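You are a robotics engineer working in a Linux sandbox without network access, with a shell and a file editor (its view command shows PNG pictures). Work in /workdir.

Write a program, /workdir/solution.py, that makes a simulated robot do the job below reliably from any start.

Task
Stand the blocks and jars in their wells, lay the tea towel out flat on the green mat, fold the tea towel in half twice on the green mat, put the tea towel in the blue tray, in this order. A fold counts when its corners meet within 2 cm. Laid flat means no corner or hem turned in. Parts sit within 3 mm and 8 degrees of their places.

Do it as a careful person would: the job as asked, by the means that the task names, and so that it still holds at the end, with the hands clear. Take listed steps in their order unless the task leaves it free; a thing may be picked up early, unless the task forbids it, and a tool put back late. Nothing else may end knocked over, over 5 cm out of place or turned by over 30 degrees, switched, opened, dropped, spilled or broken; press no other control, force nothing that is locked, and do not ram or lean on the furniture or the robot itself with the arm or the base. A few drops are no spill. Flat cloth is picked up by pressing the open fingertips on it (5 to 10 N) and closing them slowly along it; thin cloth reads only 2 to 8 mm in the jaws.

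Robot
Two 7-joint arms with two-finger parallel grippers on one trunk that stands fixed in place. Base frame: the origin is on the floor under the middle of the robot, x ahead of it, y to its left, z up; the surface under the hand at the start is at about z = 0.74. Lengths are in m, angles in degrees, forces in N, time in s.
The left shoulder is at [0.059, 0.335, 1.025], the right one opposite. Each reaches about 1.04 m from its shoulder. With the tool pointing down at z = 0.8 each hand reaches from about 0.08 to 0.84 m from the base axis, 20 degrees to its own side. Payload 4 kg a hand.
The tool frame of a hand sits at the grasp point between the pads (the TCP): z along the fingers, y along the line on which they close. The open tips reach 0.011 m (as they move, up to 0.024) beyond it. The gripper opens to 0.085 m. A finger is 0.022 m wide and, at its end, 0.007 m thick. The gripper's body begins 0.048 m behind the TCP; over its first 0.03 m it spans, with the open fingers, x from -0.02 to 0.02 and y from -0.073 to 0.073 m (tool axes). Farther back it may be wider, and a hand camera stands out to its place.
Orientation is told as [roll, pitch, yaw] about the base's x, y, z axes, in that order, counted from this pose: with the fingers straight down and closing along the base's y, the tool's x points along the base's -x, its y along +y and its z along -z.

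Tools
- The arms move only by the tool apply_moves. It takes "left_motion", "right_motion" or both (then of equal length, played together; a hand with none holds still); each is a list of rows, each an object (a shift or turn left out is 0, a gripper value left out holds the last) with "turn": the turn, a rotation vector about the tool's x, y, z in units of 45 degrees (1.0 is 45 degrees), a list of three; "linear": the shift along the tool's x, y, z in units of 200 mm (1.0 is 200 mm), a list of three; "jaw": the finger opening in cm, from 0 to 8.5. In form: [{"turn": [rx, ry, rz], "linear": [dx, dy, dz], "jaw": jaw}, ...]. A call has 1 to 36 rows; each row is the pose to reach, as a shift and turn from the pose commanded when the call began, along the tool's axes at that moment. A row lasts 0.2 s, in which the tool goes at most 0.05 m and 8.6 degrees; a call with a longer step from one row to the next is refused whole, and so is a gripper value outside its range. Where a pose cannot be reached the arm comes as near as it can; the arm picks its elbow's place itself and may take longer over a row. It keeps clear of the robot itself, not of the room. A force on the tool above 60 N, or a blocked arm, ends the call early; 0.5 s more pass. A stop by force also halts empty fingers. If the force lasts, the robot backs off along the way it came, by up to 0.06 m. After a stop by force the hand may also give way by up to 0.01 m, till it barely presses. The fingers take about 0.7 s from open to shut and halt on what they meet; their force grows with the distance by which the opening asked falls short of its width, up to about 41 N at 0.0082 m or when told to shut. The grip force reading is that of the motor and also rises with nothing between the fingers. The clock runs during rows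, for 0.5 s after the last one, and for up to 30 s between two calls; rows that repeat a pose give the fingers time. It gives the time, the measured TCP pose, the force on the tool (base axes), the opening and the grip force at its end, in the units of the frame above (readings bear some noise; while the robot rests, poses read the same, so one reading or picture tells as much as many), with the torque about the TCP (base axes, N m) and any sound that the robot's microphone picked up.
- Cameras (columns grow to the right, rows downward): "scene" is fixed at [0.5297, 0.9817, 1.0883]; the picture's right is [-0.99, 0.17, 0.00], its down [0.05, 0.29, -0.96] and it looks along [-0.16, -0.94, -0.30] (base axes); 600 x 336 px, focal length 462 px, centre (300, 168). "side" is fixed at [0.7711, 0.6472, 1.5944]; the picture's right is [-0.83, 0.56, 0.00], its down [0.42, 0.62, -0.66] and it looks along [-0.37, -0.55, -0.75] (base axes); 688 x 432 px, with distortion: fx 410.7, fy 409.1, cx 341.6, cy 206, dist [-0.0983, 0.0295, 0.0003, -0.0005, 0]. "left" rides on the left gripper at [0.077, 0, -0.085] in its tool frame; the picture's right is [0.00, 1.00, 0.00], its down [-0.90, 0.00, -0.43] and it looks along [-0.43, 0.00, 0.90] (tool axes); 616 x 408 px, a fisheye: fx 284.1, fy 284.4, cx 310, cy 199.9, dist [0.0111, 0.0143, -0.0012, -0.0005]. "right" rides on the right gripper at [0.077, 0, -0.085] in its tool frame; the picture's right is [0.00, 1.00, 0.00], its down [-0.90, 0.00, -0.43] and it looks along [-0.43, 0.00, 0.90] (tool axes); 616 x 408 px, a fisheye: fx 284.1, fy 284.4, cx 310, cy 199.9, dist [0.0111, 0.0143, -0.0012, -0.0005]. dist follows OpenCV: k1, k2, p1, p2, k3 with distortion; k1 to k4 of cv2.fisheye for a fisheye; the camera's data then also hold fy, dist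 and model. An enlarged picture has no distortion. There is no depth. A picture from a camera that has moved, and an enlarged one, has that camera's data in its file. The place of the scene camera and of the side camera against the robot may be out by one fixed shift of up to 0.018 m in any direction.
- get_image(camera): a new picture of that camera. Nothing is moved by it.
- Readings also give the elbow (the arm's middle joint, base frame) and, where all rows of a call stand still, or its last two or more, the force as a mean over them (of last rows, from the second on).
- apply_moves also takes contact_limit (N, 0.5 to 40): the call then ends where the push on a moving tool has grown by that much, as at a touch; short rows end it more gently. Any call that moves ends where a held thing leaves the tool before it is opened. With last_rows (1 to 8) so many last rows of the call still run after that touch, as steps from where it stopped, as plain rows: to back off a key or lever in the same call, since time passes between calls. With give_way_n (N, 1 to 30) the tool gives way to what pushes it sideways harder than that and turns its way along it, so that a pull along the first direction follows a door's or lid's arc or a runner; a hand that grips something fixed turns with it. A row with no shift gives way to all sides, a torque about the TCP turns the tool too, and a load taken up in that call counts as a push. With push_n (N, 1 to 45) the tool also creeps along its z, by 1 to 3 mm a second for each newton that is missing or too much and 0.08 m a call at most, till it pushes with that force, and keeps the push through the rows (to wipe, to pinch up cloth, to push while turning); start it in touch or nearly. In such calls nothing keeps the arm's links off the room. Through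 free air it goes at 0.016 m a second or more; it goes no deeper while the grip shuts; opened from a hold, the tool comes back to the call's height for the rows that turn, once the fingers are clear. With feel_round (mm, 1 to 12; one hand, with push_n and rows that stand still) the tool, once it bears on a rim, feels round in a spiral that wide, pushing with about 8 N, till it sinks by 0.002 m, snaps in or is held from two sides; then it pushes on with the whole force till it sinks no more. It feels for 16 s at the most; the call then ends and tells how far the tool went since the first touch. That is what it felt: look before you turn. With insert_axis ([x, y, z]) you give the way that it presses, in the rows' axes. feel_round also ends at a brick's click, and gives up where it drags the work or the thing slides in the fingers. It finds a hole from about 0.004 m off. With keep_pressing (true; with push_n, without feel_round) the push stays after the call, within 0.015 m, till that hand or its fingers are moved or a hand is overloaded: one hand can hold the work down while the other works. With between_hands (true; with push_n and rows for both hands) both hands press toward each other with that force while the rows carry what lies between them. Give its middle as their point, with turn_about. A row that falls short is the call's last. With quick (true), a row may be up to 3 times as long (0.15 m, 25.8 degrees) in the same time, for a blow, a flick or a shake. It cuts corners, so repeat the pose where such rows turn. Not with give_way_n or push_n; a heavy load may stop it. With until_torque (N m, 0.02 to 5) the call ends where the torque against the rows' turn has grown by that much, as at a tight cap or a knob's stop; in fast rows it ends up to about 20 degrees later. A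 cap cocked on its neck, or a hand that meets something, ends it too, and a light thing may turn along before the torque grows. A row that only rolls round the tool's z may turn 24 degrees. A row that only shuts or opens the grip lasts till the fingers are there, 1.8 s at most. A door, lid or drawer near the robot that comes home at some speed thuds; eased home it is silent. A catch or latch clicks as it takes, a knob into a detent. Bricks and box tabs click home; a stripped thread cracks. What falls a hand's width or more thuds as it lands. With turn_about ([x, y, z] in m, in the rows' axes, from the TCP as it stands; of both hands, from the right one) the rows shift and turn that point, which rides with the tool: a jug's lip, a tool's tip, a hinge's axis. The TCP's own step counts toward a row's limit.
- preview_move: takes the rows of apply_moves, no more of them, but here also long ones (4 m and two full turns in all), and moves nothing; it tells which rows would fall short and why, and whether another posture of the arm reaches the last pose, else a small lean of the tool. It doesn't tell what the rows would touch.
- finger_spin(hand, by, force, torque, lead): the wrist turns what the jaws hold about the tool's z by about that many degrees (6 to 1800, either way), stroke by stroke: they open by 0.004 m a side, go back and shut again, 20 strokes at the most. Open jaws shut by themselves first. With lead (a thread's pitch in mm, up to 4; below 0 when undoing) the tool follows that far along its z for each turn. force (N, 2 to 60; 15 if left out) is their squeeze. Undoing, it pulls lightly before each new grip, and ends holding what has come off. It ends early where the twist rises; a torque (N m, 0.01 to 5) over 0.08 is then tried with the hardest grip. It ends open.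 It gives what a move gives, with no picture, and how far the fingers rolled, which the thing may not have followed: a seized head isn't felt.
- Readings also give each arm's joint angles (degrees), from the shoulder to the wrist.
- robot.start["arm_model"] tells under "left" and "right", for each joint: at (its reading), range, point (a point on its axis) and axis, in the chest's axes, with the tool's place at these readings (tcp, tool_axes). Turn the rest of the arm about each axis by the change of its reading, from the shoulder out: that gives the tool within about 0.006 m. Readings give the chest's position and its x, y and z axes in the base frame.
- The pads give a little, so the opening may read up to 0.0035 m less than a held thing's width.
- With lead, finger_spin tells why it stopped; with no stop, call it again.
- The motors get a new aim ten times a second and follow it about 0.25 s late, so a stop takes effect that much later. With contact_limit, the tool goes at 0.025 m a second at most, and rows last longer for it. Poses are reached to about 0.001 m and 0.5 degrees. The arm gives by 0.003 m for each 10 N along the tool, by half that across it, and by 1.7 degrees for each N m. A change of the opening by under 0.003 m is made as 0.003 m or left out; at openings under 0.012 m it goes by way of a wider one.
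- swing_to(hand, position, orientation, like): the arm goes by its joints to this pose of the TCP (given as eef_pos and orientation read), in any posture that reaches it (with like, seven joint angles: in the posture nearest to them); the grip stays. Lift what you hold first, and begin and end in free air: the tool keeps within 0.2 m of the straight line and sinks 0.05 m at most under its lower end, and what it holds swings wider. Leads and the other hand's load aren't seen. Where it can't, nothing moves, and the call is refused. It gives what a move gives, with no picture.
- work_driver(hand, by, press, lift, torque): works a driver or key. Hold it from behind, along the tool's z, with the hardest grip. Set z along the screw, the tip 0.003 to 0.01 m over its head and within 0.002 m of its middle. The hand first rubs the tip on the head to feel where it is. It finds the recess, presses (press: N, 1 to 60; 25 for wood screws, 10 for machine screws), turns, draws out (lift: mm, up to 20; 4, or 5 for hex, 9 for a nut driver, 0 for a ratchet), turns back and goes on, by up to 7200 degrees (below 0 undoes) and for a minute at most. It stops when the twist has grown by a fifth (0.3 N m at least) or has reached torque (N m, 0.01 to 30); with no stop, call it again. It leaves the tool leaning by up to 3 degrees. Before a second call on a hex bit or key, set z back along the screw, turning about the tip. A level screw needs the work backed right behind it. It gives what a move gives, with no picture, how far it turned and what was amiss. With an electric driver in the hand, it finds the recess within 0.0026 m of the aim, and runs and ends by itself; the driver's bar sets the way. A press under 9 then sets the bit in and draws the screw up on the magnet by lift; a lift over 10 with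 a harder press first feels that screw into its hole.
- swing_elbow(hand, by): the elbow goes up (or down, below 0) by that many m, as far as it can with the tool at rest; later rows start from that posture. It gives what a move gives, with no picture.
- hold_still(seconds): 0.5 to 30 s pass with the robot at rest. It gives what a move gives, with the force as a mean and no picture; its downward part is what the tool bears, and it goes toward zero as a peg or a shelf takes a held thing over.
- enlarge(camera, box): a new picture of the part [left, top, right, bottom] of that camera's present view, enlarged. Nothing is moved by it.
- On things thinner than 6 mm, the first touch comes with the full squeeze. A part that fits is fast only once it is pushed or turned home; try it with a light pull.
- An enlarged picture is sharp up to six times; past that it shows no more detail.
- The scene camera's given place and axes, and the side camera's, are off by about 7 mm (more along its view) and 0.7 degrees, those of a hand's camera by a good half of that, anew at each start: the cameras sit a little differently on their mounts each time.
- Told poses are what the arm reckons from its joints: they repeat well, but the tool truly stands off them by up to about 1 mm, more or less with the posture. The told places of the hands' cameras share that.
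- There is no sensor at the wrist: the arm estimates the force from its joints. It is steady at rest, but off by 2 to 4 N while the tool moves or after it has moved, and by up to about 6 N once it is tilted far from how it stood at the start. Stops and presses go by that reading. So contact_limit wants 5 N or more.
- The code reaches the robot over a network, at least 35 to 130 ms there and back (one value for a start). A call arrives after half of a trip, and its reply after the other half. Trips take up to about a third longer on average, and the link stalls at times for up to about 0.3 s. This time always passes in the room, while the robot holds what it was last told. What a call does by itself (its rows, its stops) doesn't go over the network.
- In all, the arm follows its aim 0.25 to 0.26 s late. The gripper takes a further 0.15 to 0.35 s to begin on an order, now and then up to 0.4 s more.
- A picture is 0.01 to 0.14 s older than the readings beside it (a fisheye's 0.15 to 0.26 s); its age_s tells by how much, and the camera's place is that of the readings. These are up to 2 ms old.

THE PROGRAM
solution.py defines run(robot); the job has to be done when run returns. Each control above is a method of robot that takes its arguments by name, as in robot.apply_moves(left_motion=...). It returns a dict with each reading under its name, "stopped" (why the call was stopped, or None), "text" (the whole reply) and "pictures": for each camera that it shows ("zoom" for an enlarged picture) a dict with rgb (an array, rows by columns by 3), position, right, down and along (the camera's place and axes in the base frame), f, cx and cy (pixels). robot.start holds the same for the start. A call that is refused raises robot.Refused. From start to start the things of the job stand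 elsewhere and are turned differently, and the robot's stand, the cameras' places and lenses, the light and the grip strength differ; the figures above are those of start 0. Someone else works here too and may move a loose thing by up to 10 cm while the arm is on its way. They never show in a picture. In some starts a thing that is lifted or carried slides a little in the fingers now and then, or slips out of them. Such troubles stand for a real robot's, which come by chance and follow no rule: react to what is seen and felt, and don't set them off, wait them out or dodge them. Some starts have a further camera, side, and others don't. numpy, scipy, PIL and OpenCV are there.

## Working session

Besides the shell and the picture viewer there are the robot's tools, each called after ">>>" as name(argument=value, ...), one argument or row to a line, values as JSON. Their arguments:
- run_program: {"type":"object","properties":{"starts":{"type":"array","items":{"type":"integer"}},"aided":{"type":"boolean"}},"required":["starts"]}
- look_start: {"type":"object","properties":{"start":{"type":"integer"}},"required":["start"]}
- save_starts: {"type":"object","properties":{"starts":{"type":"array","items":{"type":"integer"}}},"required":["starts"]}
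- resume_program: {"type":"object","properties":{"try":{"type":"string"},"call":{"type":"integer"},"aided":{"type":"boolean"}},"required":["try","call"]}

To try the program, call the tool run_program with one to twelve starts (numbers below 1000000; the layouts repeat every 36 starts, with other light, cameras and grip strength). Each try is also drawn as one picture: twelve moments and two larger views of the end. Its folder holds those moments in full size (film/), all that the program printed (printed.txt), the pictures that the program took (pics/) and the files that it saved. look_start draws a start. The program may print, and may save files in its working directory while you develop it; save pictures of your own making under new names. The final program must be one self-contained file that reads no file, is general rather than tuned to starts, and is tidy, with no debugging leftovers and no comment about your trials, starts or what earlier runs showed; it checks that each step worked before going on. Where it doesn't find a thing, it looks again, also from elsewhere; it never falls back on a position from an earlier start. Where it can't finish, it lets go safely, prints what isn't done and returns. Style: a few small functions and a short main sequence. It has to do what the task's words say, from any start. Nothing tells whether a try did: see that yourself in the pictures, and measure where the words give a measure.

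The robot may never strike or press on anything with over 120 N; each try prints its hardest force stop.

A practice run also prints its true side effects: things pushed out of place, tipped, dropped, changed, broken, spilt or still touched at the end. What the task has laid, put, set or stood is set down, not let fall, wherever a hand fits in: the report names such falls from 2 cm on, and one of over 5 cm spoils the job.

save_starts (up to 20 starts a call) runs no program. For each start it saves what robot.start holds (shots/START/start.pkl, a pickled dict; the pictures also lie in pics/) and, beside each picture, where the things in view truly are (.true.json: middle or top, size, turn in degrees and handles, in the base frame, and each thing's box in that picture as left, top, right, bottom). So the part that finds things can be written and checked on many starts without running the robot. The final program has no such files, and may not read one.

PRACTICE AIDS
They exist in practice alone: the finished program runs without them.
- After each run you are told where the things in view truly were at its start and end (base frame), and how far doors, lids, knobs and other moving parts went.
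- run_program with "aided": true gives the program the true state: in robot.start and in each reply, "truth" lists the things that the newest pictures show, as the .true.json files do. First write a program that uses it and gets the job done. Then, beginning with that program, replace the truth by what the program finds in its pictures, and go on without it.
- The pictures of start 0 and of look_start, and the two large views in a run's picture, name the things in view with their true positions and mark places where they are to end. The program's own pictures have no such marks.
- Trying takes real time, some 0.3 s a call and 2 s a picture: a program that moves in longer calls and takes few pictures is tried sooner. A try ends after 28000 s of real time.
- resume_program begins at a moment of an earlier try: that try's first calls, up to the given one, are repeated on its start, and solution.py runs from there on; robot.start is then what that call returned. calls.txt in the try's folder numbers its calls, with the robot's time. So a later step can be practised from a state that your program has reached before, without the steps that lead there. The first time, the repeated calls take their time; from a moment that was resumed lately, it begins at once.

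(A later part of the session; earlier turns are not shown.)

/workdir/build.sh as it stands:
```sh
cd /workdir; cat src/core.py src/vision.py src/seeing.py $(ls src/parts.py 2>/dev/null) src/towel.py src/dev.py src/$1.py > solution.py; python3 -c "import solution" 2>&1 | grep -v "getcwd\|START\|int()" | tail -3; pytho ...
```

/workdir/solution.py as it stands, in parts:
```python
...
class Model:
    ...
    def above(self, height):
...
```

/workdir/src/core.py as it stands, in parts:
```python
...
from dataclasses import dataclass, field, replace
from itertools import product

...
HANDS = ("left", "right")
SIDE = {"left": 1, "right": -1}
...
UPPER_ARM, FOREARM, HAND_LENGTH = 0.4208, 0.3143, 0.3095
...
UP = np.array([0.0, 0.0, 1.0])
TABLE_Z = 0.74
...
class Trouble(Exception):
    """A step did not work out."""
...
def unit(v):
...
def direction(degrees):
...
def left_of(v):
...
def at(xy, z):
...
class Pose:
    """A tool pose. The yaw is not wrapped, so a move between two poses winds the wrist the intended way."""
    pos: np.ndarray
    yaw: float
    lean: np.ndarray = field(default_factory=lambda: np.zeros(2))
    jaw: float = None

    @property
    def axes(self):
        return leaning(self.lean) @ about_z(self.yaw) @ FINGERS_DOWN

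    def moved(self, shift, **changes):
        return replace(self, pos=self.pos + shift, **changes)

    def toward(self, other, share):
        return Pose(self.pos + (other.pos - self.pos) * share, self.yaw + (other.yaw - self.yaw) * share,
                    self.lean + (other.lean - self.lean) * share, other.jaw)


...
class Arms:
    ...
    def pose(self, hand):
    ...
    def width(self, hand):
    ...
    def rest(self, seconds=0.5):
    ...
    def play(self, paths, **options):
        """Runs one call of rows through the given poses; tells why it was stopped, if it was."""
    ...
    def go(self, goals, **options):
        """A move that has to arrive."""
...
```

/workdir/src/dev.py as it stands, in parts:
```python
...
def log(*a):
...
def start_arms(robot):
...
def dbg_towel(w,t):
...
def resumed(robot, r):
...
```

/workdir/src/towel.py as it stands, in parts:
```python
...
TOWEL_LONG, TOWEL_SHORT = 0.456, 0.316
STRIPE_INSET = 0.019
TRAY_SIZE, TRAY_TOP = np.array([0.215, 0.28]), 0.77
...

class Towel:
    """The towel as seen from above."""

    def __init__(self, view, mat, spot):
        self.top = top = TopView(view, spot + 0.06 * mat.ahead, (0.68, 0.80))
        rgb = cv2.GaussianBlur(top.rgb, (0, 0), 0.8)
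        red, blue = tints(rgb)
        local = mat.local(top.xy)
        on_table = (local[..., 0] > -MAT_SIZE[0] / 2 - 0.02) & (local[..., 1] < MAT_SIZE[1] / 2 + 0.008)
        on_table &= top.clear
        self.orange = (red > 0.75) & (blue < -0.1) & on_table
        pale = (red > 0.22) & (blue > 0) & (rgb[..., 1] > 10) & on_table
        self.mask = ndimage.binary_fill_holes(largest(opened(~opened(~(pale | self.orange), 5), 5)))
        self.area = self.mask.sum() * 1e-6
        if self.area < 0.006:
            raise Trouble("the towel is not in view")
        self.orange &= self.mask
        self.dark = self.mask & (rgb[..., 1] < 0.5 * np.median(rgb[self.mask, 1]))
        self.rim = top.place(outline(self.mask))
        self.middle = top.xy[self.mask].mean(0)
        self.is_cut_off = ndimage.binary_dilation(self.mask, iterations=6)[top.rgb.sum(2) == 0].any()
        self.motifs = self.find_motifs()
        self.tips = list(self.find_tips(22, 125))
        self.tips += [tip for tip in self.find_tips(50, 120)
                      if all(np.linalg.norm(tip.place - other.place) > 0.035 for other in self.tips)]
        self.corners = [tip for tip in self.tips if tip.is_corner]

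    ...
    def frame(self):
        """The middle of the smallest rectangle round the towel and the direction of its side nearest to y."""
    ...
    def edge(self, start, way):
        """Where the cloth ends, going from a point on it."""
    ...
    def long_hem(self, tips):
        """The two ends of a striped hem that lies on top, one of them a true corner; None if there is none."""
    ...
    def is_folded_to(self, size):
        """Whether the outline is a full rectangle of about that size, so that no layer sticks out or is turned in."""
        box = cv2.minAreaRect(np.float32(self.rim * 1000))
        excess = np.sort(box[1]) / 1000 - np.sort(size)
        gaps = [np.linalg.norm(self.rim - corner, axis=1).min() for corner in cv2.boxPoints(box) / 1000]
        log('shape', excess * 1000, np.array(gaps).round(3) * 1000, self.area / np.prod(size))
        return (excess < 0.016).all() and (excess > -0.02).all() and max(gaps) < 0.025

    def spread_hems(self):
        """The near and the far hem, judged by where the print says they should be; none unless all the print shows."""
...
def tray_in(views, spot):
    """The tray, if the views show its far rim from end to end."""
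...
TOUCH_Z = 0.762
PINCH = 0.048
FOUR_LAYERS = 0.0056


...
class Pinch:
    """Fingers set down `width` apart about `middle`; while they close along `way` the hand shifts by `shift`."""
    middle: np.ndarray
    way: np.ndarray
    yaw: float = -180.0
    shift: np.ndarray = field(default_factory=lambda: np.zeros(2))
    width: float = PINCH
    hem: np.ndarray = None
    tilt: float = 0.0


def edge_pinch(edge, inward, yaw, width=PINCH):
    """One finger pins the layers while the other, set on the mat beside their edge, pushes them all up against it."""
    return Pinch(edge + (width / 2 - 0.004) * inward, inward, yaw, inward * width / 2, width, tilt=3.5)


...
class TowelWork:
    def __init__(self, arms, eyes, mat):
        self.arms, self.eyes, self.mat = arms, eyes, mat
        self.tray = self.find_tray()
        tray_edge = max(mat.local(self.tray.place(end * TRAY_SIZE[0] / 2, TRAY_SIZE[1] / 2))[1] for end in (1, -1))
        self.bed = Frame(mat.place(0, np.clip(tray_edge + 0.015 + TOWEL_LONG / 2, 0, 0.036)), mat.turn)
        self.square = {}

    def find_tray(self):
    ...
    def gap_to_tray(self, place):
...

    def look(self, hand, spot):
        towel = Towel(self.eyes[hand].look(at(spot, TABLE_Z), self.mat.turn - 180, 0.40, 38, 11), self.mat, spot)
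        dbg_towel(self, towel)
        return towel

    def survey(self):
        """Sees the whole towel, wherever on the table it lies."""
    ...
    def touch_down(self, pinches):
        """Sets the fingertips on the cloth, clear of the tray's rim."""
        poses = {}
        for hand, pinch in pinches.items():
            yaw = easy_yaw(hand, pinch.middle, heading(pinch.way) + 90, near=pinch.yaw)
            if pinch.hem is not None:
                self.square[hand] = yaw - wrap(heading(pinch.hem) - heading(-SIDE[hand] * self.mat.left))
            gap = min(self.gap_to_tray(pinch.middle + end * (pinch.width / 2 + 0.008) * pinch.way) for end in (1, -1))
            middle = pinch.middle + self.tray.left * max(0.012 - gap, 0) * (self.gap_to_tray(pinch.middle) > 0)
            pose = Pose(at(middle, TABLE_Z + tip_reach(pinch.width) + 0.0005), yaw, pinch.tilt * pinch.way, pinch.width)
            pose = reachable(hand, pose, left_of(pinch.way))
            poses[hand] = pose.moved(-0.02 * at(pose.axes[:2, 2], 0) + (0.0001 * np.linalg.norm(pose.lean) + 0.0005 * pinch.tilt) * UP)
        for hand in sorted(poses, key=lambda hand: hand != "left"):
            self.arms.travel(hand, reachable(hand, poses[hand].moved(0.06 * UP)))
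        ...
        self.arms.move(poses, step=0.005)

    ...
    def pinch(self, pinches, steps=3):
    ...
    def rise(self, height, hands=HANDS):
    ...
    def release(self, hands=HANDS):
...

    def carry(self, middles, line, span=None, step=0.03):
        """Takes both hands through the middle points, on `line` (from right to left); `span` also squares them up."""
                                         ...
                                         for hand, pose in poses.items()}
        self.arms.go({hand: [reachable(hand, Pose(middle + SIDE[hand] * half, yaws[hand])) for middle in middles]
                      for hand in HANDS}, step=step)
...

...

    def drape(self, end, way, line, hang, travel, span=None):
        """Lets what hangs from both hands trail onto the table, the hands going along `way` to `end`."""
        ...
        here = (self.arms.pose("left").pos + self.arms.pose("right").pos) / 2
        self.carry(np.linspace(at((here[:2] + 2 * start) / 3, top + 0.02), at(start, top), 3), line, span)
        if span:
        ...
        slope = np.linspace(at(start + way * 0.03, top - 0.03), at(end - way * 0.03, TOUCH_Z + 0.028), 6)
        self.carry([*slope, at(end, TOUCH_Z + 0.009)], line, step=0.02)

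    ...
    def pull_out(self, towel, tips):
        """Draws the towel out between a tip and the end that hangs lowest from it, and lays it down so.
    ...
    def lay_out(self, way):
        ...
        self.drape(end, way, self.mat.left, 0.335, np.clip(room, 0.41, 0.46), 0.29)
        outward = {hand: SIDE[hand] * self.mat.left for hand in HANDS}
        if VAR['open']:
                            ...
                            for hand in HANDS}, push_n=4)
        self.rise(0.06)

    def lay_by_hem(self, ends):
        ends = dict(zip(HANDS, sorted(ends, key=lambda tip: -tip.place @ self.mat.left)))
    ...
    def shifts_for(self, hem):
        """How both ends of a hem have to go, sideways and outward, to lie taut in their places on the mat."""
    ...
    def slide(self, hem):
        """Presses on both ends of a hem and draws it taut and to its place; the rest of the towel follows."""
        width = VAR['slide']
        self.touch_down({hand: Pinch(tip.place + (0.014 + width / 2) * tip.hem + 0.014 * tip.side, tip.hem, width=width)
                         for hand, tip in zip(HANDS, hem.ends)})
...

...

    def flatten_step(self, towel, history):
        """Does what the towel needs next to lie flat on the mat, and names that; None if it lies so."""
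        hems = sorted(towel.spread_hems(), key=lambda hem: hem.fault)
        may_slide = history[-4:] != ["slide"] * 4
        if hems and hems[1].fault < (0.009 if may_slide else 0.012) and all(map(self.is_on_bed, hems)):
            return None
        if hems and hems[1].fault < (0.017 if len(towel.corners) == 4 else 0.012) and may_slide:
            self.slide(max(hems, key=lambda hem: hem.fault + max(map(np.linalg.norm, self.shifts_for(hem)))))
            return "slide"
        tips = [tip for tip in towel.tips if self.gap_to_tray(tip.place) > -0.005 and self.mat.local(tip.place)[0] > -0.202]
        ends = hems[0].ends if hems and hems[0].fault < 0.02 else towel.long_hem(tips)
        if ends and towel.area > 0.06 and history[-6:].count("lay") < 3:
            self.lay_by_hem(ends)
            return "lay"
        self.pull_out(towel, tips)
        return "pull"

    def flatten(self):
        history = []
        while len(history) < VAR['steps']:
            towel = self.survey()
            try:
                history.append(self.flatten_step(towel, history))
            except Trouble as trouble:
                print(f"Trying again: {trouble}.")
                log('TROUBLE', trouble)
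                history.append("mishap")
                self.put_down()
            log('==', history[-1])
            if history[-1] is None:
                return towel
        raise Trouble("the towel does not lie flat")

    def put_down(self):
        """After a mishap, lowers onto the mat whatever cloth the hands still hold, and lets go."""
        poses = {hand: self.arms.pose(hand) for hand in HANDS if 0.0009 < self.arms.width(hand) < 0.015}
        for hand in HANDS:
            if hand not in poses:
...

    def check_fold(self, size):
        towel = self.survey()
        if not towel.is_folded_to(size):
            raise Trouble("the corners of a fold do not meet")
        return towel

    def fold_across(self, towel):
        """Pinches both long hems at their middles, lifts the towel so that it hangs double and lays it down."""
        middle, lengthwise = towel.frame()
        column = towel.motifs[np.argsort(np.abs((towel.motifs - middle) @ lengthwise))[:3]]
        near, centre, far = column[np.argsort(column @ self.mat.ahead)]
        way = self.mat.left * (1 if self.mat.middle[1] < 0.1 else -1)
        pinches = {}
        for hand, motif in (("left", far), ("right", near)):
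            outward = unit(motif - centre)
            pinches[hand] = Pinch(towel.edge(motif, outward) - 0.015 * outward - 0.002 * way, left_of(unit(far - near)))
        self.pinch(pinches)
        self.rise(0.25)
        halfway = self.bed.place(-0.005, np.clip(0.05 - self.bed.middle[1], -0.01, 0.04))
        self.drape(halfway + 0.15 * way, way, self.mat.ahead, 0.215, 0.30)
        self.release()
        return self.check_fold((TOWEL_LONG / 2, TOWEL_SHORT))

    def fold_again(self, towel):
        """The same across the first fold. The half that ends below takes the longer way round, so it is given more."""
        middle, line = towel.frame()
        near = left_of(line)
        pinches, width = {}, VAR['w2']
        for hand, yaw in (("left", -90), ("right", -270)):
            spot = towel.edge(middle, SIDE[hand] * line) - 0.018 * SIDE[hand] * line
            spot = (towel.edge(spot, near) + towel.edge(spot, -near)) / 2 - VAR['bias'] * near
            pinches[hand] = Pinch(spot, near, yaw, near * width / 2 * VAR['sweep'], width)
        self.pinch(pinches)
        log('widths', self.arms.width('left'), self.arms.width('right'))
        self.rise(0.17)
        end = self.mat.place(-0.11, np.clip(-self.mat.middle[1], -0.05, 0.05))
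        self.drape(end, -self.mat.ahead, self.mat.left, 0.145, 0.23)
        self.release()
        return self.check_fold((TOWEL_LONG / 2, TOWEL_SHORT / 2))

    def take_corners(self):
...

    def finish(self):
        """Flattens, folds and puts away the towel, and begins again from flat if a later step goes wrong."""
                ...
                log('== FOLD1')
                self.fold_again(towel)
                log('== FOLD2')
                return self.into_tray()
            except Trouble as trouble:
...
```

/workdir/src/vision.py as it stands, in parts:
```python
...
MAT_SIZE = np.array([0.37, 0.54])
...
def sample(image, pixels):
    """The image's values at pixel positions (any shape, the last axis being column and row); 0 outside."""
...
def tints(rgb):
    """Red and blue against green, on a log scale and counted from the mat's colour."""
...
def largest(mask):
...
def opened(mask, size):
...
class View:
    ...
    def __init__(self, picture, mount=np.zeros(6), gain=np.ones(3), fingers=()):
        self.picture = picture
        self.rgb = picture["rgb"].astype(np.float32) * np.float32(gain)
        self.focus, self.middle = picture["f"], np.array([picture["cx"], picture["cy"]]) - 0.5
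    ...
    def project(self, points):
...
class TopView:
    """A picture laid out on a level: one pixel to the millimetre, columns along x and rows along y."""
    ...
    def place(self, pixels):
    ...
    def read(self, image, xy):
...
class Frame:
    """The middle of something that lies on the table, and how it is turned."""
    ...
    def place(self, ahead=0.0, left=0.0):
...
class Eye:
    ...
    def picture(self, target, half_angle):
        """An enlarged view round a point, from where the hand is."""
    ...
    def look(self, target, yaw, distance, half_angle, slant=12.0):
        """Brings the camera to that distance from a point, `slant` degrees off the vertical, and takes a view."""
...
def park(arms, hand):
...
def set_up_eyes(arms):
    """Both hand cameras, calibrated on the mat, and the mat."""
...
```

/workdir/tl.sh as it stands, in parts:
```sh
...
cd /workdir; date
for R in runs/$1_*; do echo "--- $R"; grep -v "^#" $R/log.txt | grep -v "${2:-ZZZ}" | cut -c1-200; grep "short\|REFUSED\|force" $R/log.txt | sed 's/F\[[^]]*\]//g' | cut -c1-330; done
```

```bash
cd /workdir; python3 - <<'E'
import re
p='src/vision.py'; s=open(p).read()
s=s.replace('''        self.picture = picture
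        self.rgb = picture["rgb"].astype(np.float32) * np.float32(gain)''','''        self.picture, self.gain = picture, np.float32(gain)
        self.rgb = picture["rgb"].astype(np.float32) * self.gain''')
open(p,'w').write(s)
p='src/towel.py'; s=open(p).read()
a=s.index('class Towel:'); b=s.index('        self.area = self.mask.sum()')
s=s[:a]+'''def cloth_colours(rgb, view):
    """Which of a view's colours are the towel's orange, and which its pale ground; glare on the table is paler too."""
    red, blue = tints(rgb)
    glare = rgb[..., 1] > 250 * view.gain[1]
    return (red > 0.75) & (blue < -0.1), (red > 0.22) & (blue > 0.06 * glare) & (rgb[..., 1] > 10)


class Towel:
    """The towel as seen from above."""

    def __init__(self, view, mat, spot, z=TABLE_Z + 0.002):
        self.top = top = TopView(view, spot + 0.06 * mat.ahead, (0.68, 0.80), z)
        rgb, local = cv2.GaussianBlur(top.rgb, (0, 0), 0.8), mat.local(top.xy)
        on_table = top.clear & (local[..., 0] > -MAT_SIZE[0] / 2 - 0.02) & (local[..., 1] < MAT_SIZE[1] / 2 + 0.008)
        self.orange, pale = (colour & on_table for colour in cloth_colours(rgb, view))
        self.mask = ndimage.binary_fill_holes(largest(opened(~opened(~(pale | self.orange), 5), 5)))
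'''+s[b:]
s=s.replace('''[top.rgb.sum(2) == 0].any()''','''[~top.clear].any()''')
s=s.replace('''    tilt: float = 0.0
''','''    lean: np.ndarray = field(default_factory=lambda: np.zeros(2))
''')
s=s.replace('''def edge_pinch(edge, inward, yaw, width=PINCH):''','''def edge_pinch(edge, inward, yaw):''')
s=s.replace('''Pinch(edge + (width / 2 - 0.004) * inward, inward, yaw, inward * width / 2, width, tilt=3.5)''','''Pinch(edge + (PINCH / 2 - 0.005) * inward, inward, yaw, inward * PINCH / 2, lean=3.5 * inward)''')
s=s.replace('yaw, pinch.tilt * pinch.way, pinch.width)','yaw, pinch.lean, pinch.width)')
s=s.replace('''            poses[hand] = pose.moved(-0.02 * at(pose.axes[:2, 2], 0) + (0.0001 * np.linalg.norm(pose.lean) + 0.0005 * pinch.tilt) * UP)''','''            rise = 0.0001 * np.linalg.norm(pose.lean) + 0.0005 * abs(pose.lean @ pinch.way)
            poses[hand] = pose.moved(at(-0.02 * pose.axes[:2, 2], rise))''')
s=s.replace('FOUR_LAYERS = 0.0056\n','EDGE_INSET = 0.016\n')
s=s.replace('''        tray_edge = max(mat.local(self.tray.place(end * TRAY_SIZE[0] / 2, TRAY_SIZE[1] / 2))[1] for end in (1, -1))
        self.bed = Frame(mat.place(0, np.clip(tray_edge + 0.015 + TOWEL_LONG / 2, 0, 0.036)), mat.turn)
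        self.square = {}
''','''        self.bed = Frame(mat.place(0, np.clip(self.tray_edge + 0.015 + TOWEL_LONG / 2, 0, 0.036)), mat.turn)
        self.square = {}

    @property
    def tray_edge(self):
        """How far to the left of the mat's middle the tray reaches."""
        return max(self.mat.local(self.tray.place(end * TRAY_SIZE[0] / 2, TRAY_SIZE[1] / 2))[1] for end in (1, -1))
''')
s=s.replace('''    def look(self, hand, spot):
        towel = Towel(self.eyes[hand].look(at(spot, TABLE_Z), self.mat.turn - 180, 0.40, 38, 11), self.mat, spot)''','''    def look(self, hand, spot, z=TABLE_Z + 0.002):
        towel = Towel(self.eyes[hand].look(at(spot, TABLE_Z), self.mat.turn - 180, 0.40, 38, 11), self.mat, spot, z)''')
s=s.replace('def carry(self, middles, line, span=None, step=0.03):','def carry(self, middles, line, span=None, step=0.03, lean=np.zeros(2)):')
s=s.replace('Pose(middle + SIDE[hand] * half, yaws[hand])) for middle','Pose(middle + SIDE[hand] * half, yaws[hand], lean)) for middle')
s=s.replace('def drape(self, end, way, line, hang, travel, span=None):','def drape(self, end, way, line, hang, travel, span=None, lean=np.zeros(2)):')
s=s.replace('at(start, top), 3), line, span)','at(start, top), 3), line, span, lean=lean)')
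s=s.replace('at(end, TOUCH_Z + 0.009)], line, step=0.02)','at(end, TOUCH_Z + 0.009)], line, step=0.02, lean=lean)')
a=s.index("        outward = {hand: SIDE[hand] * self.mat.left for hand in HANDS}"); b=s.index("        self.rise(0.06)\n\n    def lay_by_hem")
s=s[:a]+'''        wipe = [(0, 0), (0, 0), (0.5, 0), (1, 0), *((1, shift) for shift in np.linspace(0, 0.03, 6))]
        self.arms.play({hand: [self.arms.pose(hand).moved(at(SIDE[hand] * self.mat.left * shift, 0), jaw=PINCH * share)
                               for share, shift in wipe] for hand in HANDS}, push_n=4)
'''+s[b:]
s=s.replace('''        width = VAR['slide']
        self.touch_down({hand: Pinch(tip.place + (0.014 + width / 2) * tip.hem + 0.014 * tip.side, tip.hem, width=width)''','''        self.touch_down({hand: Pinch(tip.place + 0.034 * tip.hem + 0.014 * tip.side, tip.hem, width=0.04)''')
a=s.index("    def flatten_step"); b=s.index("    def put_down")
s=s[:a]+'''    def flatten_step(self, towel, history):
        """Does what the towel needs next to lie flat on the mat, and names that; None if it lies so."""
        def count(step, since):
            return list(takewhile(lambda done: done not in since, reversed(history))).count(step)

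        hems, slides = sorted(towel.spread_hems(), key=lambda hem: hem.fault), count("slide", since=("lay", "pull"))
        fault = hems[1].fault if hems else np.inf
        if fault < (0.009 if slides < 3 else 0.012) and all(map(self.is_on_bed, hems)):
            return None
        if slides < (5 if fault < 0.012 else 3 if fault < 0.017 else 2 if fault < 0.03 else 0):
            self.slide(max(hems, key=lambda hem: hem.fault + max(map(np.linalg.norm, self.shifts_for(hem)))))
            return "slide"
        tips = [tip for tip in towel.tips if self.gap_to_tray(tip.place) > -0.005 and self.mat.local(tip.place)[0] > -0.202]
        ends = hems[0].ends if hems and hems[0].fault < 0.02 else towel.long_hem(tips)
        if ends and towel.area > 0.06 and count("lay", since=("pull",)) < 3 and history[-2:] != ["mishap"] * 2:
            self.lay_by_hem(ends)
            return "lay"
        self.pull_out(towel, tips)
        return "pull"

    def flatten(self):
        history = []
        while len(history) < VAR['steps']:
            towel = self.survey()
            try:
                history.append(self.flatten_step(towel, history))
            except Trouble as trouble:
                print(f"Trying again: {trouble}.")
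                log('TROUBLE', trouble)
                history.append("mishap")
                self.put_down()
            log('==', history[-1])
            if history[-1] is None:
                return towel
        raise Trouble("the towel does not lie flat")

'''+s[b:]
a=s.index("    def check_fold"); b=s.index("    def finish")
s=s[:a]+'''    def check_fold(self, size):
        towel = self.survey()
        if not towel.is_folded_to(size):
            raise Trouble("the corners of a fold do not meet")
        return towel

    def fold_across(self, towel):
        """Pinches both long hems at their middles, lifts the towel so that it hangs double and lays it down."""
        middle, lengthwise = towel.frame()
        column = towel.motifs[np.argsort(np.abs((towel.motifs - middle) @ lengthwise))[:3]]
        near, centre, far = column[np.argsort(column @ self.mat.ahead)]
        way, across, pinches = -self.mat.left, unit(far - near), {}
        # On a far mat both hands lean alike, which keeps the near one clear of the far one's arm.
        lean = across * np.degrees(np.arcsin(max(middle[0] - 0.46, 0) / HAND_LENGTH))
        for hand, motif in (("left", far), ("right", near)):
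            outward = unit(motif - centre)
            pinches[hand] = Pinch(towel.edge(motif, outward) - 0.015 * outward - VAR['bias'] * way, left_of(across), lean=lean)
        self.pinch(pinches)
        self.rise(0.25)
        crease = max(-TOWEL_LONG / 4 - self.mat.middle[1], 0.02 - MAT_SIZE[1] / 2, self.tray_edge + 0.045)
        self.drape(self.mat.place(np.clip(0.5 - self.mat.middle[0], -0.015, 0), crease), way, self.mat.ahead, 0.215, 0.30, lean=lean)
        self.release()
        return self.check_fold(ONCE_FOLDED)

    def is_left_behind(self, hand, outward):
        """Whether cloth still lies on the mat beside the fingers that have just lifted an edge."""
        below = self.arms.pose(hand).pos[:2]
        spots = [at(below + out * outward + SIDE[hand] * aside * self.mat.left, TABLE_Z)
                 for out, aside in product(np.linspace(0.014, 0.03, 9), np.linspace(-0.004, 0.008, 7))]
        view = self.eyes[hand].picture(spots[0], 20)
        pixels = view.project(np.array(spots))
        colours = sample(cv2.GaussianBlur(view.rgb, (0, 0), 1.5), pixels[sample(view.clear, pixels) > 0.5])
        dbg_spots(self, view, pixels)
        log('behind', hand, len(colours), np.any(cloth_colours(colours, view), axis=0).sum(), self.arms.width(hand))
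        return np.any(cloth_colours(colours, view), axis=0).sum() > 0.3 * max(len(colours), 10)

    def let_fall_open(self, outward):
        """Lets go of an edge just over its place, so that the gathered cloth springs flat."""
        self.arms.play({hand: [self.arms.pose(hand).moved(at(outward * shift, 0), jaw=0.06) for shift in (0, 0.01, 0.01)]
                        for hand in HANDS})
        self.rise(0.06)

    def lift_edge(self, towel, size, side):
        """Lifts all layers of the folded towel at both ends of its far edge (side 1) or its near one (side -1)."""
        for _ in range(3):
            middle, line = towel.frame()
            outward, pinches = -side * left_of(line), {}
            for hand, yaw in (("left", -90), ("right", -270)):
                end = towel.edge(towel.edge(middle, outward) - 0.03 * outward, SIDE[hand] * line)
                pinches[hand] = edge_pinch(towel.edge(end - EDGE_INSET * SIDE[hand] * line, outward), -outward, yaw)
            self.pinch(pinches, 13)
            self.rise(0.05)
            if not any([self.is_left_behind(hand, outward) for hand in HANDS]):
                return dbg_now(self, 'lift')
            dbg_now(self, 'missed')
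            self.arms.go({hand: self.arms.pose(hand).moved(at(0.022 * outward, -0.028)) for hand in HANDS}, step=0.012)
            self.let_fall_open(outward)
            towel = self.check_fold(size)
        raise Trouble("the layers of the towel could not be picked up together")

    def fold_again(self, towel):
        """Hangs the towel from its far edge, trails the lower half onto the mat and lays the upper half back over it."""
        def station(ahead, height):
            return at(hem + ahead * self.mat.ahead, TOUCH_Z + height)

        hem = self.mat.place(np.clip(0.58 - self.mat.middle[0], 0.01, 0.15), self.mat.local(towel.middle)[1])
        self.lift_edge(towel, ONCE_FOLDED, 1)
        self.carry([station(0.02, 0.15), station(0.025, 0.29)], self.mat.left)
        self.arms.rest(1.0)
        dbg_now(self, 'hang')
        trail = np.linspace(station(0.005, 0.26), station(-0.21, 0.08), 6)
        arc = [station(0.1 * sine - 0.17, 0.1 * cosine + 0.01) for cosine, sine in direction(np.arange(0, 46, 15)).T]
        self.carry([*trail, station(-0.21 - VAR['drag'], 0.07), *arc], self.mat.left, step=0.02)
        dbg_now(self, 'mid')
        spot = hem + TOWEL_LONG / 4 * self.mat.left
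        below = Towel(self.eyes["left"].picture(at(spot, TABLE_Z), 30), self.mat, spot)
        dbg_towel(self, below)
        rim = below.rim[np.linalg.norm(below.rim - spot, axis=1) < 0.06]
        if not len(rim):
            raise Trouble("the lower corners of the fold are not in their place")
        corner = rim[np.argmax(rim @ (self.mat.ahead + self.mat.left))]
        half = (self.arms.pose("left").pos - self.arms.pose("right").pos)[:2] / 2
        hem = corner - EDGE_INSET * self.mat.left - half
        log('corner', corner)
        self.carry([station(-0.04, 0.055), station(-0.02, 0.024)], self.mat.left, step=0.012)
        self.let_fall_open(self.mat.ahead)
        return self.check_fold(TWICE_FOLDED)

    def into_tray(self, towel):
        """Carries the folded towel hanging from its crease and lays it in the tray, its open edge first."""
        def over(ahead, height):
            return at(self.tray.place(ahead), TOUCH_Z + 0.012 + height)

        self.lift_edge(towel, TWICE_FOLDED, -1)
        self.rise(0.12)
        self.carry([over(0.086, 0.18)], self.tray.left)
        views = [self.eyes[hand].picture(at(self.tray.place(0.05, SIDE[hand] * 0.1), TRAY_TOP), 38) for hand in HANDS]
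        seen = tray_in(views, self.tray.middle)
        if seen and np.linalg.norm(seen.middle - self.tray.middle) > 0.012:
            self.tray = seen
            self.carry([over(0.086, 0.18)], self.tray.left)
        self.carry([over(0.086, 0.133), *np.linspace(over(0.076, 0.121), over(-0.055, 0), 6)], self.tray.left, step=0.015)
        log('laid', *[self.arms.pose(hand).lean for hand in HANDS])
        dbg_now(self, 'tdown')
        self.release()
        park(self.arms, "left")
        towel = self.look("right", self.tray.middle, TABLE_Z + 0.012)
        if max(map(self.gap_to_tray, towel.rim)) > 0 or not towel.is_folded_to(TWICE_FOLDED):
            raise Trouble("the towel does not lie folded in the tray")

'''+s[b:]
s=s.replace('''                self.fold_again(towel)
                log('== FOLD2')
                return self.into_tray()''','''                towel = self.fold_again(towel)
                log('== FOLD2')
                self.tray = self.find_tray()
                return self.into_tray(towel)''')
s=s.replace('STRIPE_INSET = 0.019','ONCE_FOLDED, TWICE_FOLDED = (TOWEL_LONG / 2, TOWEL_SHORT), (TOWEL_LONG / 2, TOWEL_SHORT / 2)\nSTRIPE_INSET = 0.019')
s=s.replace('(excess < 0.016).all()','(excess < VAR["ex"]).all()')
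open(p,'w').write(s)
p='src/core.py'; s=open(p).read()
s=s.replace('from itertools import product','from itertools import product, takewhile')
open(p,'w').write(s)
open('src/dev.py','a').write('''def dbg_now(self,tag):
    if 'truth' not in self.arms.robot.start: return
    for _ in range(2):
        for t in self.arms.robot.last.get('truth',[]):
            if t['name']=='tea towel': return log('NOW',tag,str((np.array(t['own_corners'])*1000).round().astype(int).tolist()).replace(', ',' '),t['top_z'],'hands',*[(self.arms.pose(h).pos*1000).round().astype(int).tolist() for h in HANDS])
        self.arms.robot.get_image(camera='scene')
def dbg_spots(w,view,px):
    im=np.clip(view.rgb,0,255).astype(np.uint8)[...,::-1].copy(); im[view.clear<0.5]//=2
    for p in px: cv2.circle(im,tuple(np.int32(p).tolist()),1,(255,0,255),-1)
    cv2.imwrite('b%03d.jpg'%w.arms.robot.n,im)
''')
E
cat > src/e11.py <<'E'
START=int(os.getcwd().split('start')[-1])
ORDER=[148,151,134,137,176,141,143,130,129,117,139,160]; I=ORDER.index(START) if START in ORDER else START
VAR=dict(steps=12,tries=1,ex=0.03,bias=(0.005,0.007)[I%2],drag=(0.05,0.025)[I//2%2])
def run(robot):
    arms=start_arms(robot); log(VAR)
    try:
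        eyes,mat=set_up_eyes(arms)
        log('== PARTS'); TowelWork(arms,eyes,mat).finish(); log('== DONE')
    except Exception as e:
        import traceback; log(traceback.format_exc()[-500:])
E
cat > src/e14.py <<'E'
import re
START=int(os.getcwd().split('start')[-1])
VAR=dict(steps=12,tries=1,ex=0.03,bias=0.005,drag=0.05)
def run(robot):
    log(VAR)
    try:
        arms,eyes,mat=resumed(robot,'028_start%d'%START)
        w=TowelWork.__new__(TowelWork); w.arms,w.eyes,w.mat,w.bed,w.square=arms,eyes,mat,mat,{}
        t=eval(re.search(r'TRAY (\[.*?\]) (\S+)',open('/workdir/runs/028_start%d/log.txt'%START).read()).expand(r'(\1,\2)')); w.tray=Frame(np.array(t[0]),t[1])
        towel=w.survey(); towel=w.fold_again(towel); w.into_tray(towel)
    except Exception as e:
        import traceback; log(traceback.format_exc()[-700:])
E
./build.sh e14; sed -i 's/self.eyes\["left"\].picture(at(spot, TABLE_Z), 30)/self.eyes["right"].picture(at(spot, TABLE_Z), 30)/; s/spot = hem + TOWEL_LONG \/ 4 \* self.mat.left/spot = hem - TOWEL_LONG \/ 4 * self.mat.left/; s/(self.mat.ahead + self.mat.left))\]/(self.mat.ahead - self.mat.left))]/; s/hem = corner - EDGE_INSET \* self.mat.left - half/hem = corner + EDGE_INSET * self.mat.left + half/' solution.py; python3 -m pyflakes solution.py
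```

```text
  File "<string>", line 1, in <module>
    import solution
  File "/workdir/solution.py", line 1839, in <module>
python3.13: No module named pyflakes
```

>>> resume_program(
  try="028_start143",
  call=154,
  aided=true,
)

```text
start 143: the program ran to its end; ended at 445 s after 52 calls; force stops 0; side effects: none; picture: runs/042_start143/film.png
truly, at the start (base frame, m): round printing block middle [0.368, 0.385, 0.769], turned -90.0 degrees; square printing block middle [0.254, 0.523, 0.769], turned 44.0 degrees; oblong printing block middle [0.373, 0.445, 0.769], turned -82.0 degrees; three-sided printing block middle [0.26, 0.367, 0.769], turned -54.0 degrees; six-sided printing block middle [0.346, 0.531, 0.769], turned -37.0 degrees; ink jar middle [0.318, 0.445, 0.77], turned -90.0 degrees; ink jar middle [0.265, 0.445, 0.77], turned -90.0 degrees; tea towel middle [0.393, 0.086, 0.759], its own corners [[0.43, -0.038, 0.741], [0.459, 0.115, 0.741], [0.321, 0.17, 0.741], [0.36, -0.006, 0.744]], 27% lying open; green mat top [0.403, 0.07, 0.74], turned -90.0 degrees; linen tray top [0.337, -0.287, 0.744], turned -92.0 degrees; printing block holder middle [0.498, 0.445, 0.758], turned -90.0 degrees; printing set board middle [0.413, 0.445, 0.748], turned -90.0 degrees; blue tray middle [0.337, -0.287, 0.755], turned -92.0 degrees
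truly, at the end (base frame, m): round printing block middle [0.368, 0.385, 0.769], turned -90.0 degrees; square printing block middle [0.254, 0.523, 0.769], turned 44.0 degrees; oblong printing block middle [0.373, 0.445, 0.769], turned -82.0 degrees; three-sided printing block middle [0.26, 0.368, 0.769], turned -54.0 degrees; six-sided printing block middle [0.346, 0.531, 0.769], turned -37.0 degrees; ink jar middle [0.318, 0.445, 0.77], turned -90.0 degrees; ink jar middle [0.265, 0.445, 0.77], turned -90.0 degrees; tea towel middle [0.337, -0.291, 0.751], its own corners [[0.41, -0.397, 0.745], [0.408, -0.387, 0.745], [0.384, -0.395, 0.745], [0.319, -0.39, 0.745]], 26% lying open; green mat top [0.403, 0.07, 0.74], turned -90.0 degrees; linen tray top [0.337, -0.287, 0.744], turned -92.0 degrees; printing block holder middle [0.498, 0.445, 0.758], turned -90.0 degrees; printing set board middle [0.413, 0.445, 0.748], turned -90.0 degrees; blue tray middle [0.337, -0.287, 0.755], turned -92.0 degrees
```

```bash
cd /workdir; for r in 042; do echo "-- $r"; grep -v "^#" runs/${r}_*/log.txt | cut -c1-200; done; R=runs/042_start143; python3 mont.py v/m.png 5 360 $R/b0*.jpg $R/t0*.jpg
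```

```text
-- 042
{'steps': 12, 'tries': 1, 'ex': 0.03, 'bias': 0.005, 'drag': 0.05}
SEE 5 area 0.52 tips [1.06, 0.5, 0.5, 1.15] motifs 9 hems [] 
TOWEL [[561 30 741] [553 31 741] [236 36 741] [244 29 741]] 0.51 0.755 | 01 8 23 10 12 317 30 317
behind left 63 0 0.0044
behind right 63 0 0.0024
NOW lift [[519 30 788] [539 45 776] [244 34 741] [259 25 741]] 0.808 hands [518, 246, 811] [520, 45, 811]
NOW hang [[578 29 1028] [600 45 1018] [573 39 741] [584 21 762]] 1.049 hands [578, 244, 1052] [578, 44, 1052]
NOW mid [[454 30 819] [476 45 812] [549 31 741] [457 28 741]] 0.839 hands [453, 246, 842] [454, 44, 842]
SEE 19 area 0.18 tips [0.0, -0.43, -0.65, -0.09, -0.93, -1.0, 0.0, 1.03, -0.66] motifs 1 hems [] cut
TOWEL [[454 30 819] [476 45 812] [549 31 741] [457 28 741]] 0.28 0.839 | 01 27 23 92 12 102 30 78
corner [0.5485, 0.0315]
SEE 28 area 0.27 tips [0.0, -0.23, -0.3, -0.5] motifs 5 hems [] 
TOWEL [[561 34 741] [554 37 743] [557 28 741] [458 28 741]] 0.26 0.766 | 01 7 23 99 12 9 30 103
shape [10.5773, 19.7046] [10.0, 5.0, 18.0, 13.0] 1.0882
behind left 63 0 0.0121
behind right 63 0 0.0035
NOW lift [[569 30 741] [559 36 743] [562 28 741] [463 28 741]] 0.813 hands [440, 241, 814] [440, 31, 814]
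TRAY [0.3351, -0.2861] -2.1055 0.2136 0.2823
laid [-0.3017, -0.0947] [-5.8631, 1.7278]
NOW tdown [[409 -397 745] [407 -387 745] [381 -395 745] [316 -391 745]] 0.773 hands [282, -178, 775] [276, -389, 774]
SEE 52 area 0.27 tips [0.0, -0.42, 0.5, 0.68] motifs 5 hems [] 
TOWEL [[410 -397 745] [408 -387 745] [384 -395 745] [319 -390 745]] 0.26 0.769 | 01 10 23 65 12 25 30 91
shape [9.7052, 20.9993] [2.0, 16.0, 11.0, 14.0] 1.0801
```

View /workdir/v/m.png

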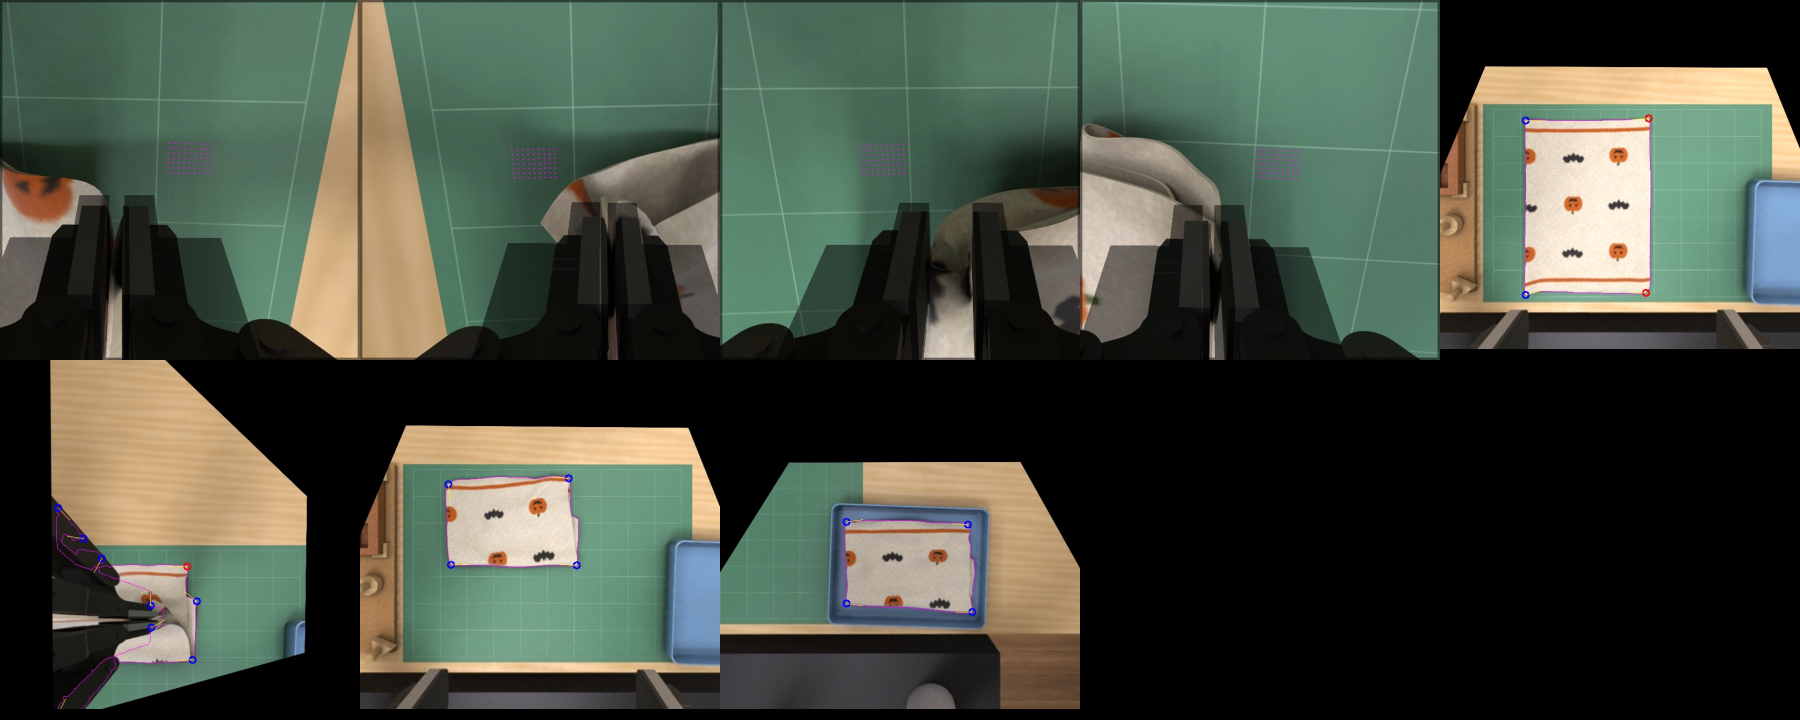

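```bash
cd /workdir; python3 - <<'E'
p='src/towel.py'; s=open(p).read()
s=s.replace('''        self.carry([station(0.02, 0.15), station(0.025, 0.29)], self.mat.left)
        self.arms.rest(1.0)
        dbg_now(self, 'hang')
        trail = np.linspace(station(0.005, 0.26), station(-0.21, 0.08), 6)
''','''        self.carry(np.linspace(station(0.02, 0.15), station(0.14, 0.31), 4), self.mat.left)
        self.arms.rest(1.0)
        dbg_now(self, 'hang')
        # The hem meets the mat on a shallow slope, so that neither layer buckles forward and turns under.
        trail = [*np.linspace(station(0.09, 0.295), station(-0.04, 0.24), 4), station(-0.15, 0.16), station(-0.25, 0.07)]
''')
s=s.replace("self.carry([*trail, station(-0.21 - VAR['drag'], 0.07), *arc], self.mat.left, step=0.02)","self.carry([*trail, *arc], self.mat.left, step=0.02)")
s=s.replace("self.carry([over(0.086, 0.133), *np.linspace(over(0.076, 0.121), over(-0.055, 0), 6)], self.tray.left, step=0.015)","self.carry([over(0.086, 0.135), *np.linspace(over(0.02, 0.105), over(-0.055, 0), 4)], self.tray.left, step=0.015)")
open(p,'w').write(s)
E
cat > mirror.sh <<'E'
sed -i 's/self.eyes\["left"\].picture(at(spot, TABLE_Z), 30)/self.eyes["right"].picture(at(spot, TABLE_Z), 30)/; s/spot = hem + TOWEL_LONG \/ 4 \* self.mat.left/spot = hem - TOWEL_LONG \/ 4 * self.mat.left/; s/(self.mat.ahead + self.mat.left))\]/(self.mat.ahead - self.mat.left))]/; s/hem = corner - EDGE_INSET \* self.mat.left - half/hem = corner + EDGE_INSET * self.mat.left + half/' solution.py
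E
./build.sh e14; bash mirror.sh
```

```text
  File "<string>", line 1, in <module>
    import solution
  File "/workdir/solution.py", line 1840, in <module>
```

>>> resume_program(
  try="028_start143",
  call=154,
  aided=true,
)

```text
start 143: the program ran to its end; ended at 392 s after 29 calls; force stops 0; side effects: none; picture: runs/043_start143/film.png
truly, at the start (base frame, m): round printing block middle [0.368, 0.385, 0.769], turned -90.0 degrees; square printing block middle [0.254, 0.523, 0.769], turned 44.0 degrees; oblong printing block middle [0.373, 0.445, 0.769], turned -82.0 degrees; three-sided printing block middle [0.26, 0.367, 0.769], turned -54.0 degrees; six-sided printing block middle [0.346, 0.531, 0.769], turned -37.0 degrees; ink jar middle [0.318, 0.445, 0.77], turned -90.0 degrees; ink jar middle [0.265, 0.445, 0.77], turned -90.0 degrees; tea towel middle [0.393, 0.086, 0.759], its own corners [[0.43, -0.038, 0.741], [0.459, 0.115, 0.741], [0.321, 0.17, 0.741], [0.36, -0.006, 0.744]], 27% lying open; green mat top [0.403, 0.07, 0.74], turned -90.0 degrees; linen tray top [0.337, -0.287, 0.744], turned -92.0 degrees; printing block holder middle [0.498, 0.445, 0.758], turned -90.0 degrees; printing set board middle [0.413, 0.445, 0.748], turned -90.0 degrees; blue tray middle [0.337, -0.287, 0.755], turned -92.0 degrees
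truly, at the end (base frame, m): round printing block middle [0.368, 0.385, 0.769], turned -90.0 degrees; square printing block middle [0.254, 0.523, 0.769], turned 44.0 degrees; oblong printing block middle [0.373, 0.445, 0.769], turned -82.0 degrees; three-sided printing block middle [0.26, 0.368, 0.769], turned -54.0 degrees; six-sided printing block middle [0.346, 0.531, 0.769], turned -37.0 degrees; ink jar middle [0.318, 0.445, 0.77], turned -90.0 degrees; ink jar middle [0.265, 0.445, 0.77], turned -90.0 degrees; tea towel middle [0.488, 0.184, 0.748], its own corners [[0.566, 0.035, 0.741], [0.454, 0.153, 0.744], [0.633, 0.179, 0.741], [0.553, 0.028, 0.743]], 34% lying open; green mat top [0.403, 0.07, 0.74], turned -90.0 degrees; linen tray top [0.337, -0.287, 0.744], turned -92.0 degrees; blue tray middle [0.337, -0.287, 0.755], turned -92.0 degrees
```

```bash
cd /workdir; for r in 043; do echo "-- $r"; grep -v "^#" runs/${r}_*/log.txt | cut -c1-200; done; for s in 112 115 140; do echo "--- $s"; grep -v "^#\|^slides\|^holder\|^CAL" runs/026_start$s/log.txt | sed '/== PARTS/,$d' | grep -B12 -A3 "not where" | cut -c1-170 | head -34; done
```

```text
-- 043
{'steps': 12, 'tries': 1, 'ex': 0.03, 'bias': 0.005, 'drag': 0.05}
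SEE 5 area 0.52 tips [1.15, 0.5, 0.5, 1.15] motifs 9 hems [] 
TOWEL [[561 30 741] [553 31 741] [236 36 741] [244 29 741]] 0.51 0.755 | 01 8 23 10 12 317 30 317
behind left 63 0 0.0035
behind right 63 0 0.0024
NOW lift [[519 31 787] [554 48 741] [241 34 741] [248 28 741]] 0.813 hands [519, 246, 812] [520, 45, 811]
NOW hang [[700 34 1048] [710 151 880] [642 142 741] [738 47 774]] 1.073 hands [694, 243, 1070] [693, 43, 1072]
NOW mid [[453 31 819] [449 152 744] [633 179 741] [553 28 744]] 0.844 hands [453, 245, 842] [453, 45, 842]
SEE 20 area 0.20 tips [0.0, -0.48, -0.58, 0.16, -0.97, 0.66, 1.15] motifs 1 hems [] cut
TOWEL [[453 31 819] [449 152 744] [633 179 741] [553 28 744]] 0.38 0.844 | 01 142 23 170 12 185 30 125
corner [0.5535, 0.0293]
SEE 29 area 0.35 tips [0.07, 0.0, 1.03, 0.87, 0.56] motifs 5 hems [] 
TOWEL [[566 35 741] [454 153 744] [633 179 741] [553 28 743]] 0.34 0.779 | 01 162 23 170 12 180 30 14
shape [72.8363, 65.3165] [27.0, 7.0, 74.0, 52.0] 1.3877
Traceback (most recent call last):
  File "solution.py", line 1860, in run
    towel=w.survey(); towel=w.fold_again(towel); w.into_tray(towel)
                            ~~~~~~~~~~~~^^^^^^^
  File "solution.py", line 1717, in fold_again
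    return self.check_fold(TWICE_FOLDED)
           ~~~~~~~~~~~~~~~^^^^^^^^^^^^^^
  File "solution.py", line 1633, in check_fold
    raise Trouble("the corners of a fold do not meet")
<run_path>.Trouble: the corners of a fold do not meet

--- 112
loose 163 squar tilt 1 sc 0.51 | squar tilt 0 d [-0.2, 0.5, 1.5] yaw 0.1
PLAN square block 30 (-142, [-8.0, -6.0]) (-210, [-9.0, 5.0])
hover 166 squar tilt 0 sc 0.50 | squar tilt 0 d [-0.1, 0.1, 0.1] yaw 0.1
held 171 squar tilt 0 sc 0.42 | squar tilt 0 d [-0.6, -0.5, -0.5] yaw -0.6 | slid [0.1, 0.5, 0.0] [0.0, -0.1, 0.0]
lowered [0.0566, 0.4661, -0.7484] [-0.4, 0.8, 2.8]
felt [0.0566, 0.4661, -0.7484]
loose 187 ink j tilt 92 sc 0.62 | ink j tilt 90 d [0.3, 0.5, -0.5] yaw -0.5
PLAN ink jar 65 (-268, [-1.0, 37.0]) (-233, [33.0, -44.0])
hover 190 ink j tilt 92 sc 0.44 | ink j tilt 90 d [0.5, -0.0, 0.2] yaw -0.4
held 195 ink j tilt 1 sc 0.43 | ink j tilt 2 d [1.2, -0.0, -5.8] yaw 9.2 | slid [-3.5, 0.2, 4.3] [0.2, 0.9, -0.2]
lowered [-0.4036, 0.3339, -4.8023] [-1.0, -0.9, 1.8]
none 211 nothing
TROUBLE a part is not where it was seen
survey 219 nothing
survey 227 nothing
survey 235 nothing
--- 115
loose 163 squar tilt 0 sc 0.55 | squar tilt 0 d [0.1, -0.9, -0.5] yaw -0.1
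PLAN square block 30 (-118, [0.0, 0.0]) (-138, [-0.0, -0.0])
hover 166 squar tilt 0 sc 0.50 | squar tilt 0 d [-0.1, -0.5, 0.3] yaw -0.2
held 171 squar tilt 0 sc 0.36 | squar tilt 1 d [-0.4, -0.0, -0.3] yaw 0.1 | slid [-0.5, -0.8, 0.0] [0.1, 0.0, -0.8]
lowered [0.3295, 0.031, -0.8619] [0.5, 0.0, 7.3]
felt [0.3295, 0.031, -0.8619]
loose 187 ink j tilt 90 sc 0.60 | ink j tilt 90 d [-0.2, -0.3, -1.3] yaw -0.1
PLAN ink jar 65 (-269, [-1.0, 45.0]) (-184, [45.0, -3.0])
hover 190 ink j tilt 90 sc 0.40 | ink j tilt 90 d [-0.3, 0.0, -0.2] yaw -0.1
held 195 ink j tilt 4 sc 0.35 | ink j tilt 4 d [0.2, -0.1, -2.6] yaw 2.4 | slid [-1.7, -0.2, 3.3] [-0.3, 3.7, 0.6]
lowered [0.7098, -0.5981, -3.2899] [0.9, -0.7, 6.1]
none 211 nothing
TROUBLE a part is not where it was seen
survey 219 nothing
survey 227 nothing
survey 235 nothing
--- 140
felt [-0.0887, -0.1282, -1.062]
loose 175 ink j tilt 91 sc 0.49 | ink j tilt 90 d [1.0, 0.3, -0.7] yaw 3.8
PLAN ink jar 110 (-176, [1.0, 0.0]) (-90, [0.0, 1.0])
hover 178 ink j tilt 91 sc 0.46 | ink j tilt 90 d [0.9, 0.8, 0.2] yaw 4.2
held 183 ink j tilt 88 sc 0.58 | ink j tilt 90 d [-0.1, -0.7, -3.3] yaw -3.0 | slid [-2.5, -0.1, 2.9] [-0.1, -3.4, -1.1]
lowered [0.2501, -0.2818, -2.4644] [-0.4, 0.1, 3.6]
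loose 199 ink j tilt 94 sc 0.54 | ink j tilt 90 d [0.3, 0.8, -1.3] yaw 1.0
PLAN ink jar 65 (-271, [1.0, 39.0]) (-189, [54.0, -9.0])
hover 202 ink j tilt 94 sc 0.48 | ink j tilt 90 d [0.3, -0.4, 0.6] yaw 1.4
held 207 ink j tilt 5 sc 0.40 | ink j tilt 4 d [1.2, 0.4, -1.6] yaw -4.7 | slid [-1.8, -0.6, 1.9] [0.5, 4.8, -1.5]
lowered [0.0551, -0.5017, -1.2543] [-2.1, -1.7, 2.6]
none 223 nothing
TROUBLE a part is not where it was seen
none 229 nothing
TROUBLE a part is not where it was seen
survey 237 squar tilt 80 sc 0.30 | round tilt 0 d [-13.6, -48.5, -9.0] yaw 11.9
none 243 nothing
TROUBLE a part is not where it was seen
survey 251 squar tilt 84 sc 0.27 | oblon tilt 0 d [-19.0, 49.7, -12.4] yaw -3.5
none 257 squar tilt 96 sc 0.23 | oblon tilt 0 d [-18.5, 47.2, -14.4] yaw 7.2
TROUBLE a part is not where it was seen
survey 265 squar tilt 80 sc 0.24 | oblon tilt 0 d [-16.2, 47.4, -17.7] yaw -3.6
none 271 nothing
TROUBLE a part is not where it was seen
PARTS FAILED not in a well: square block, ink jar
```

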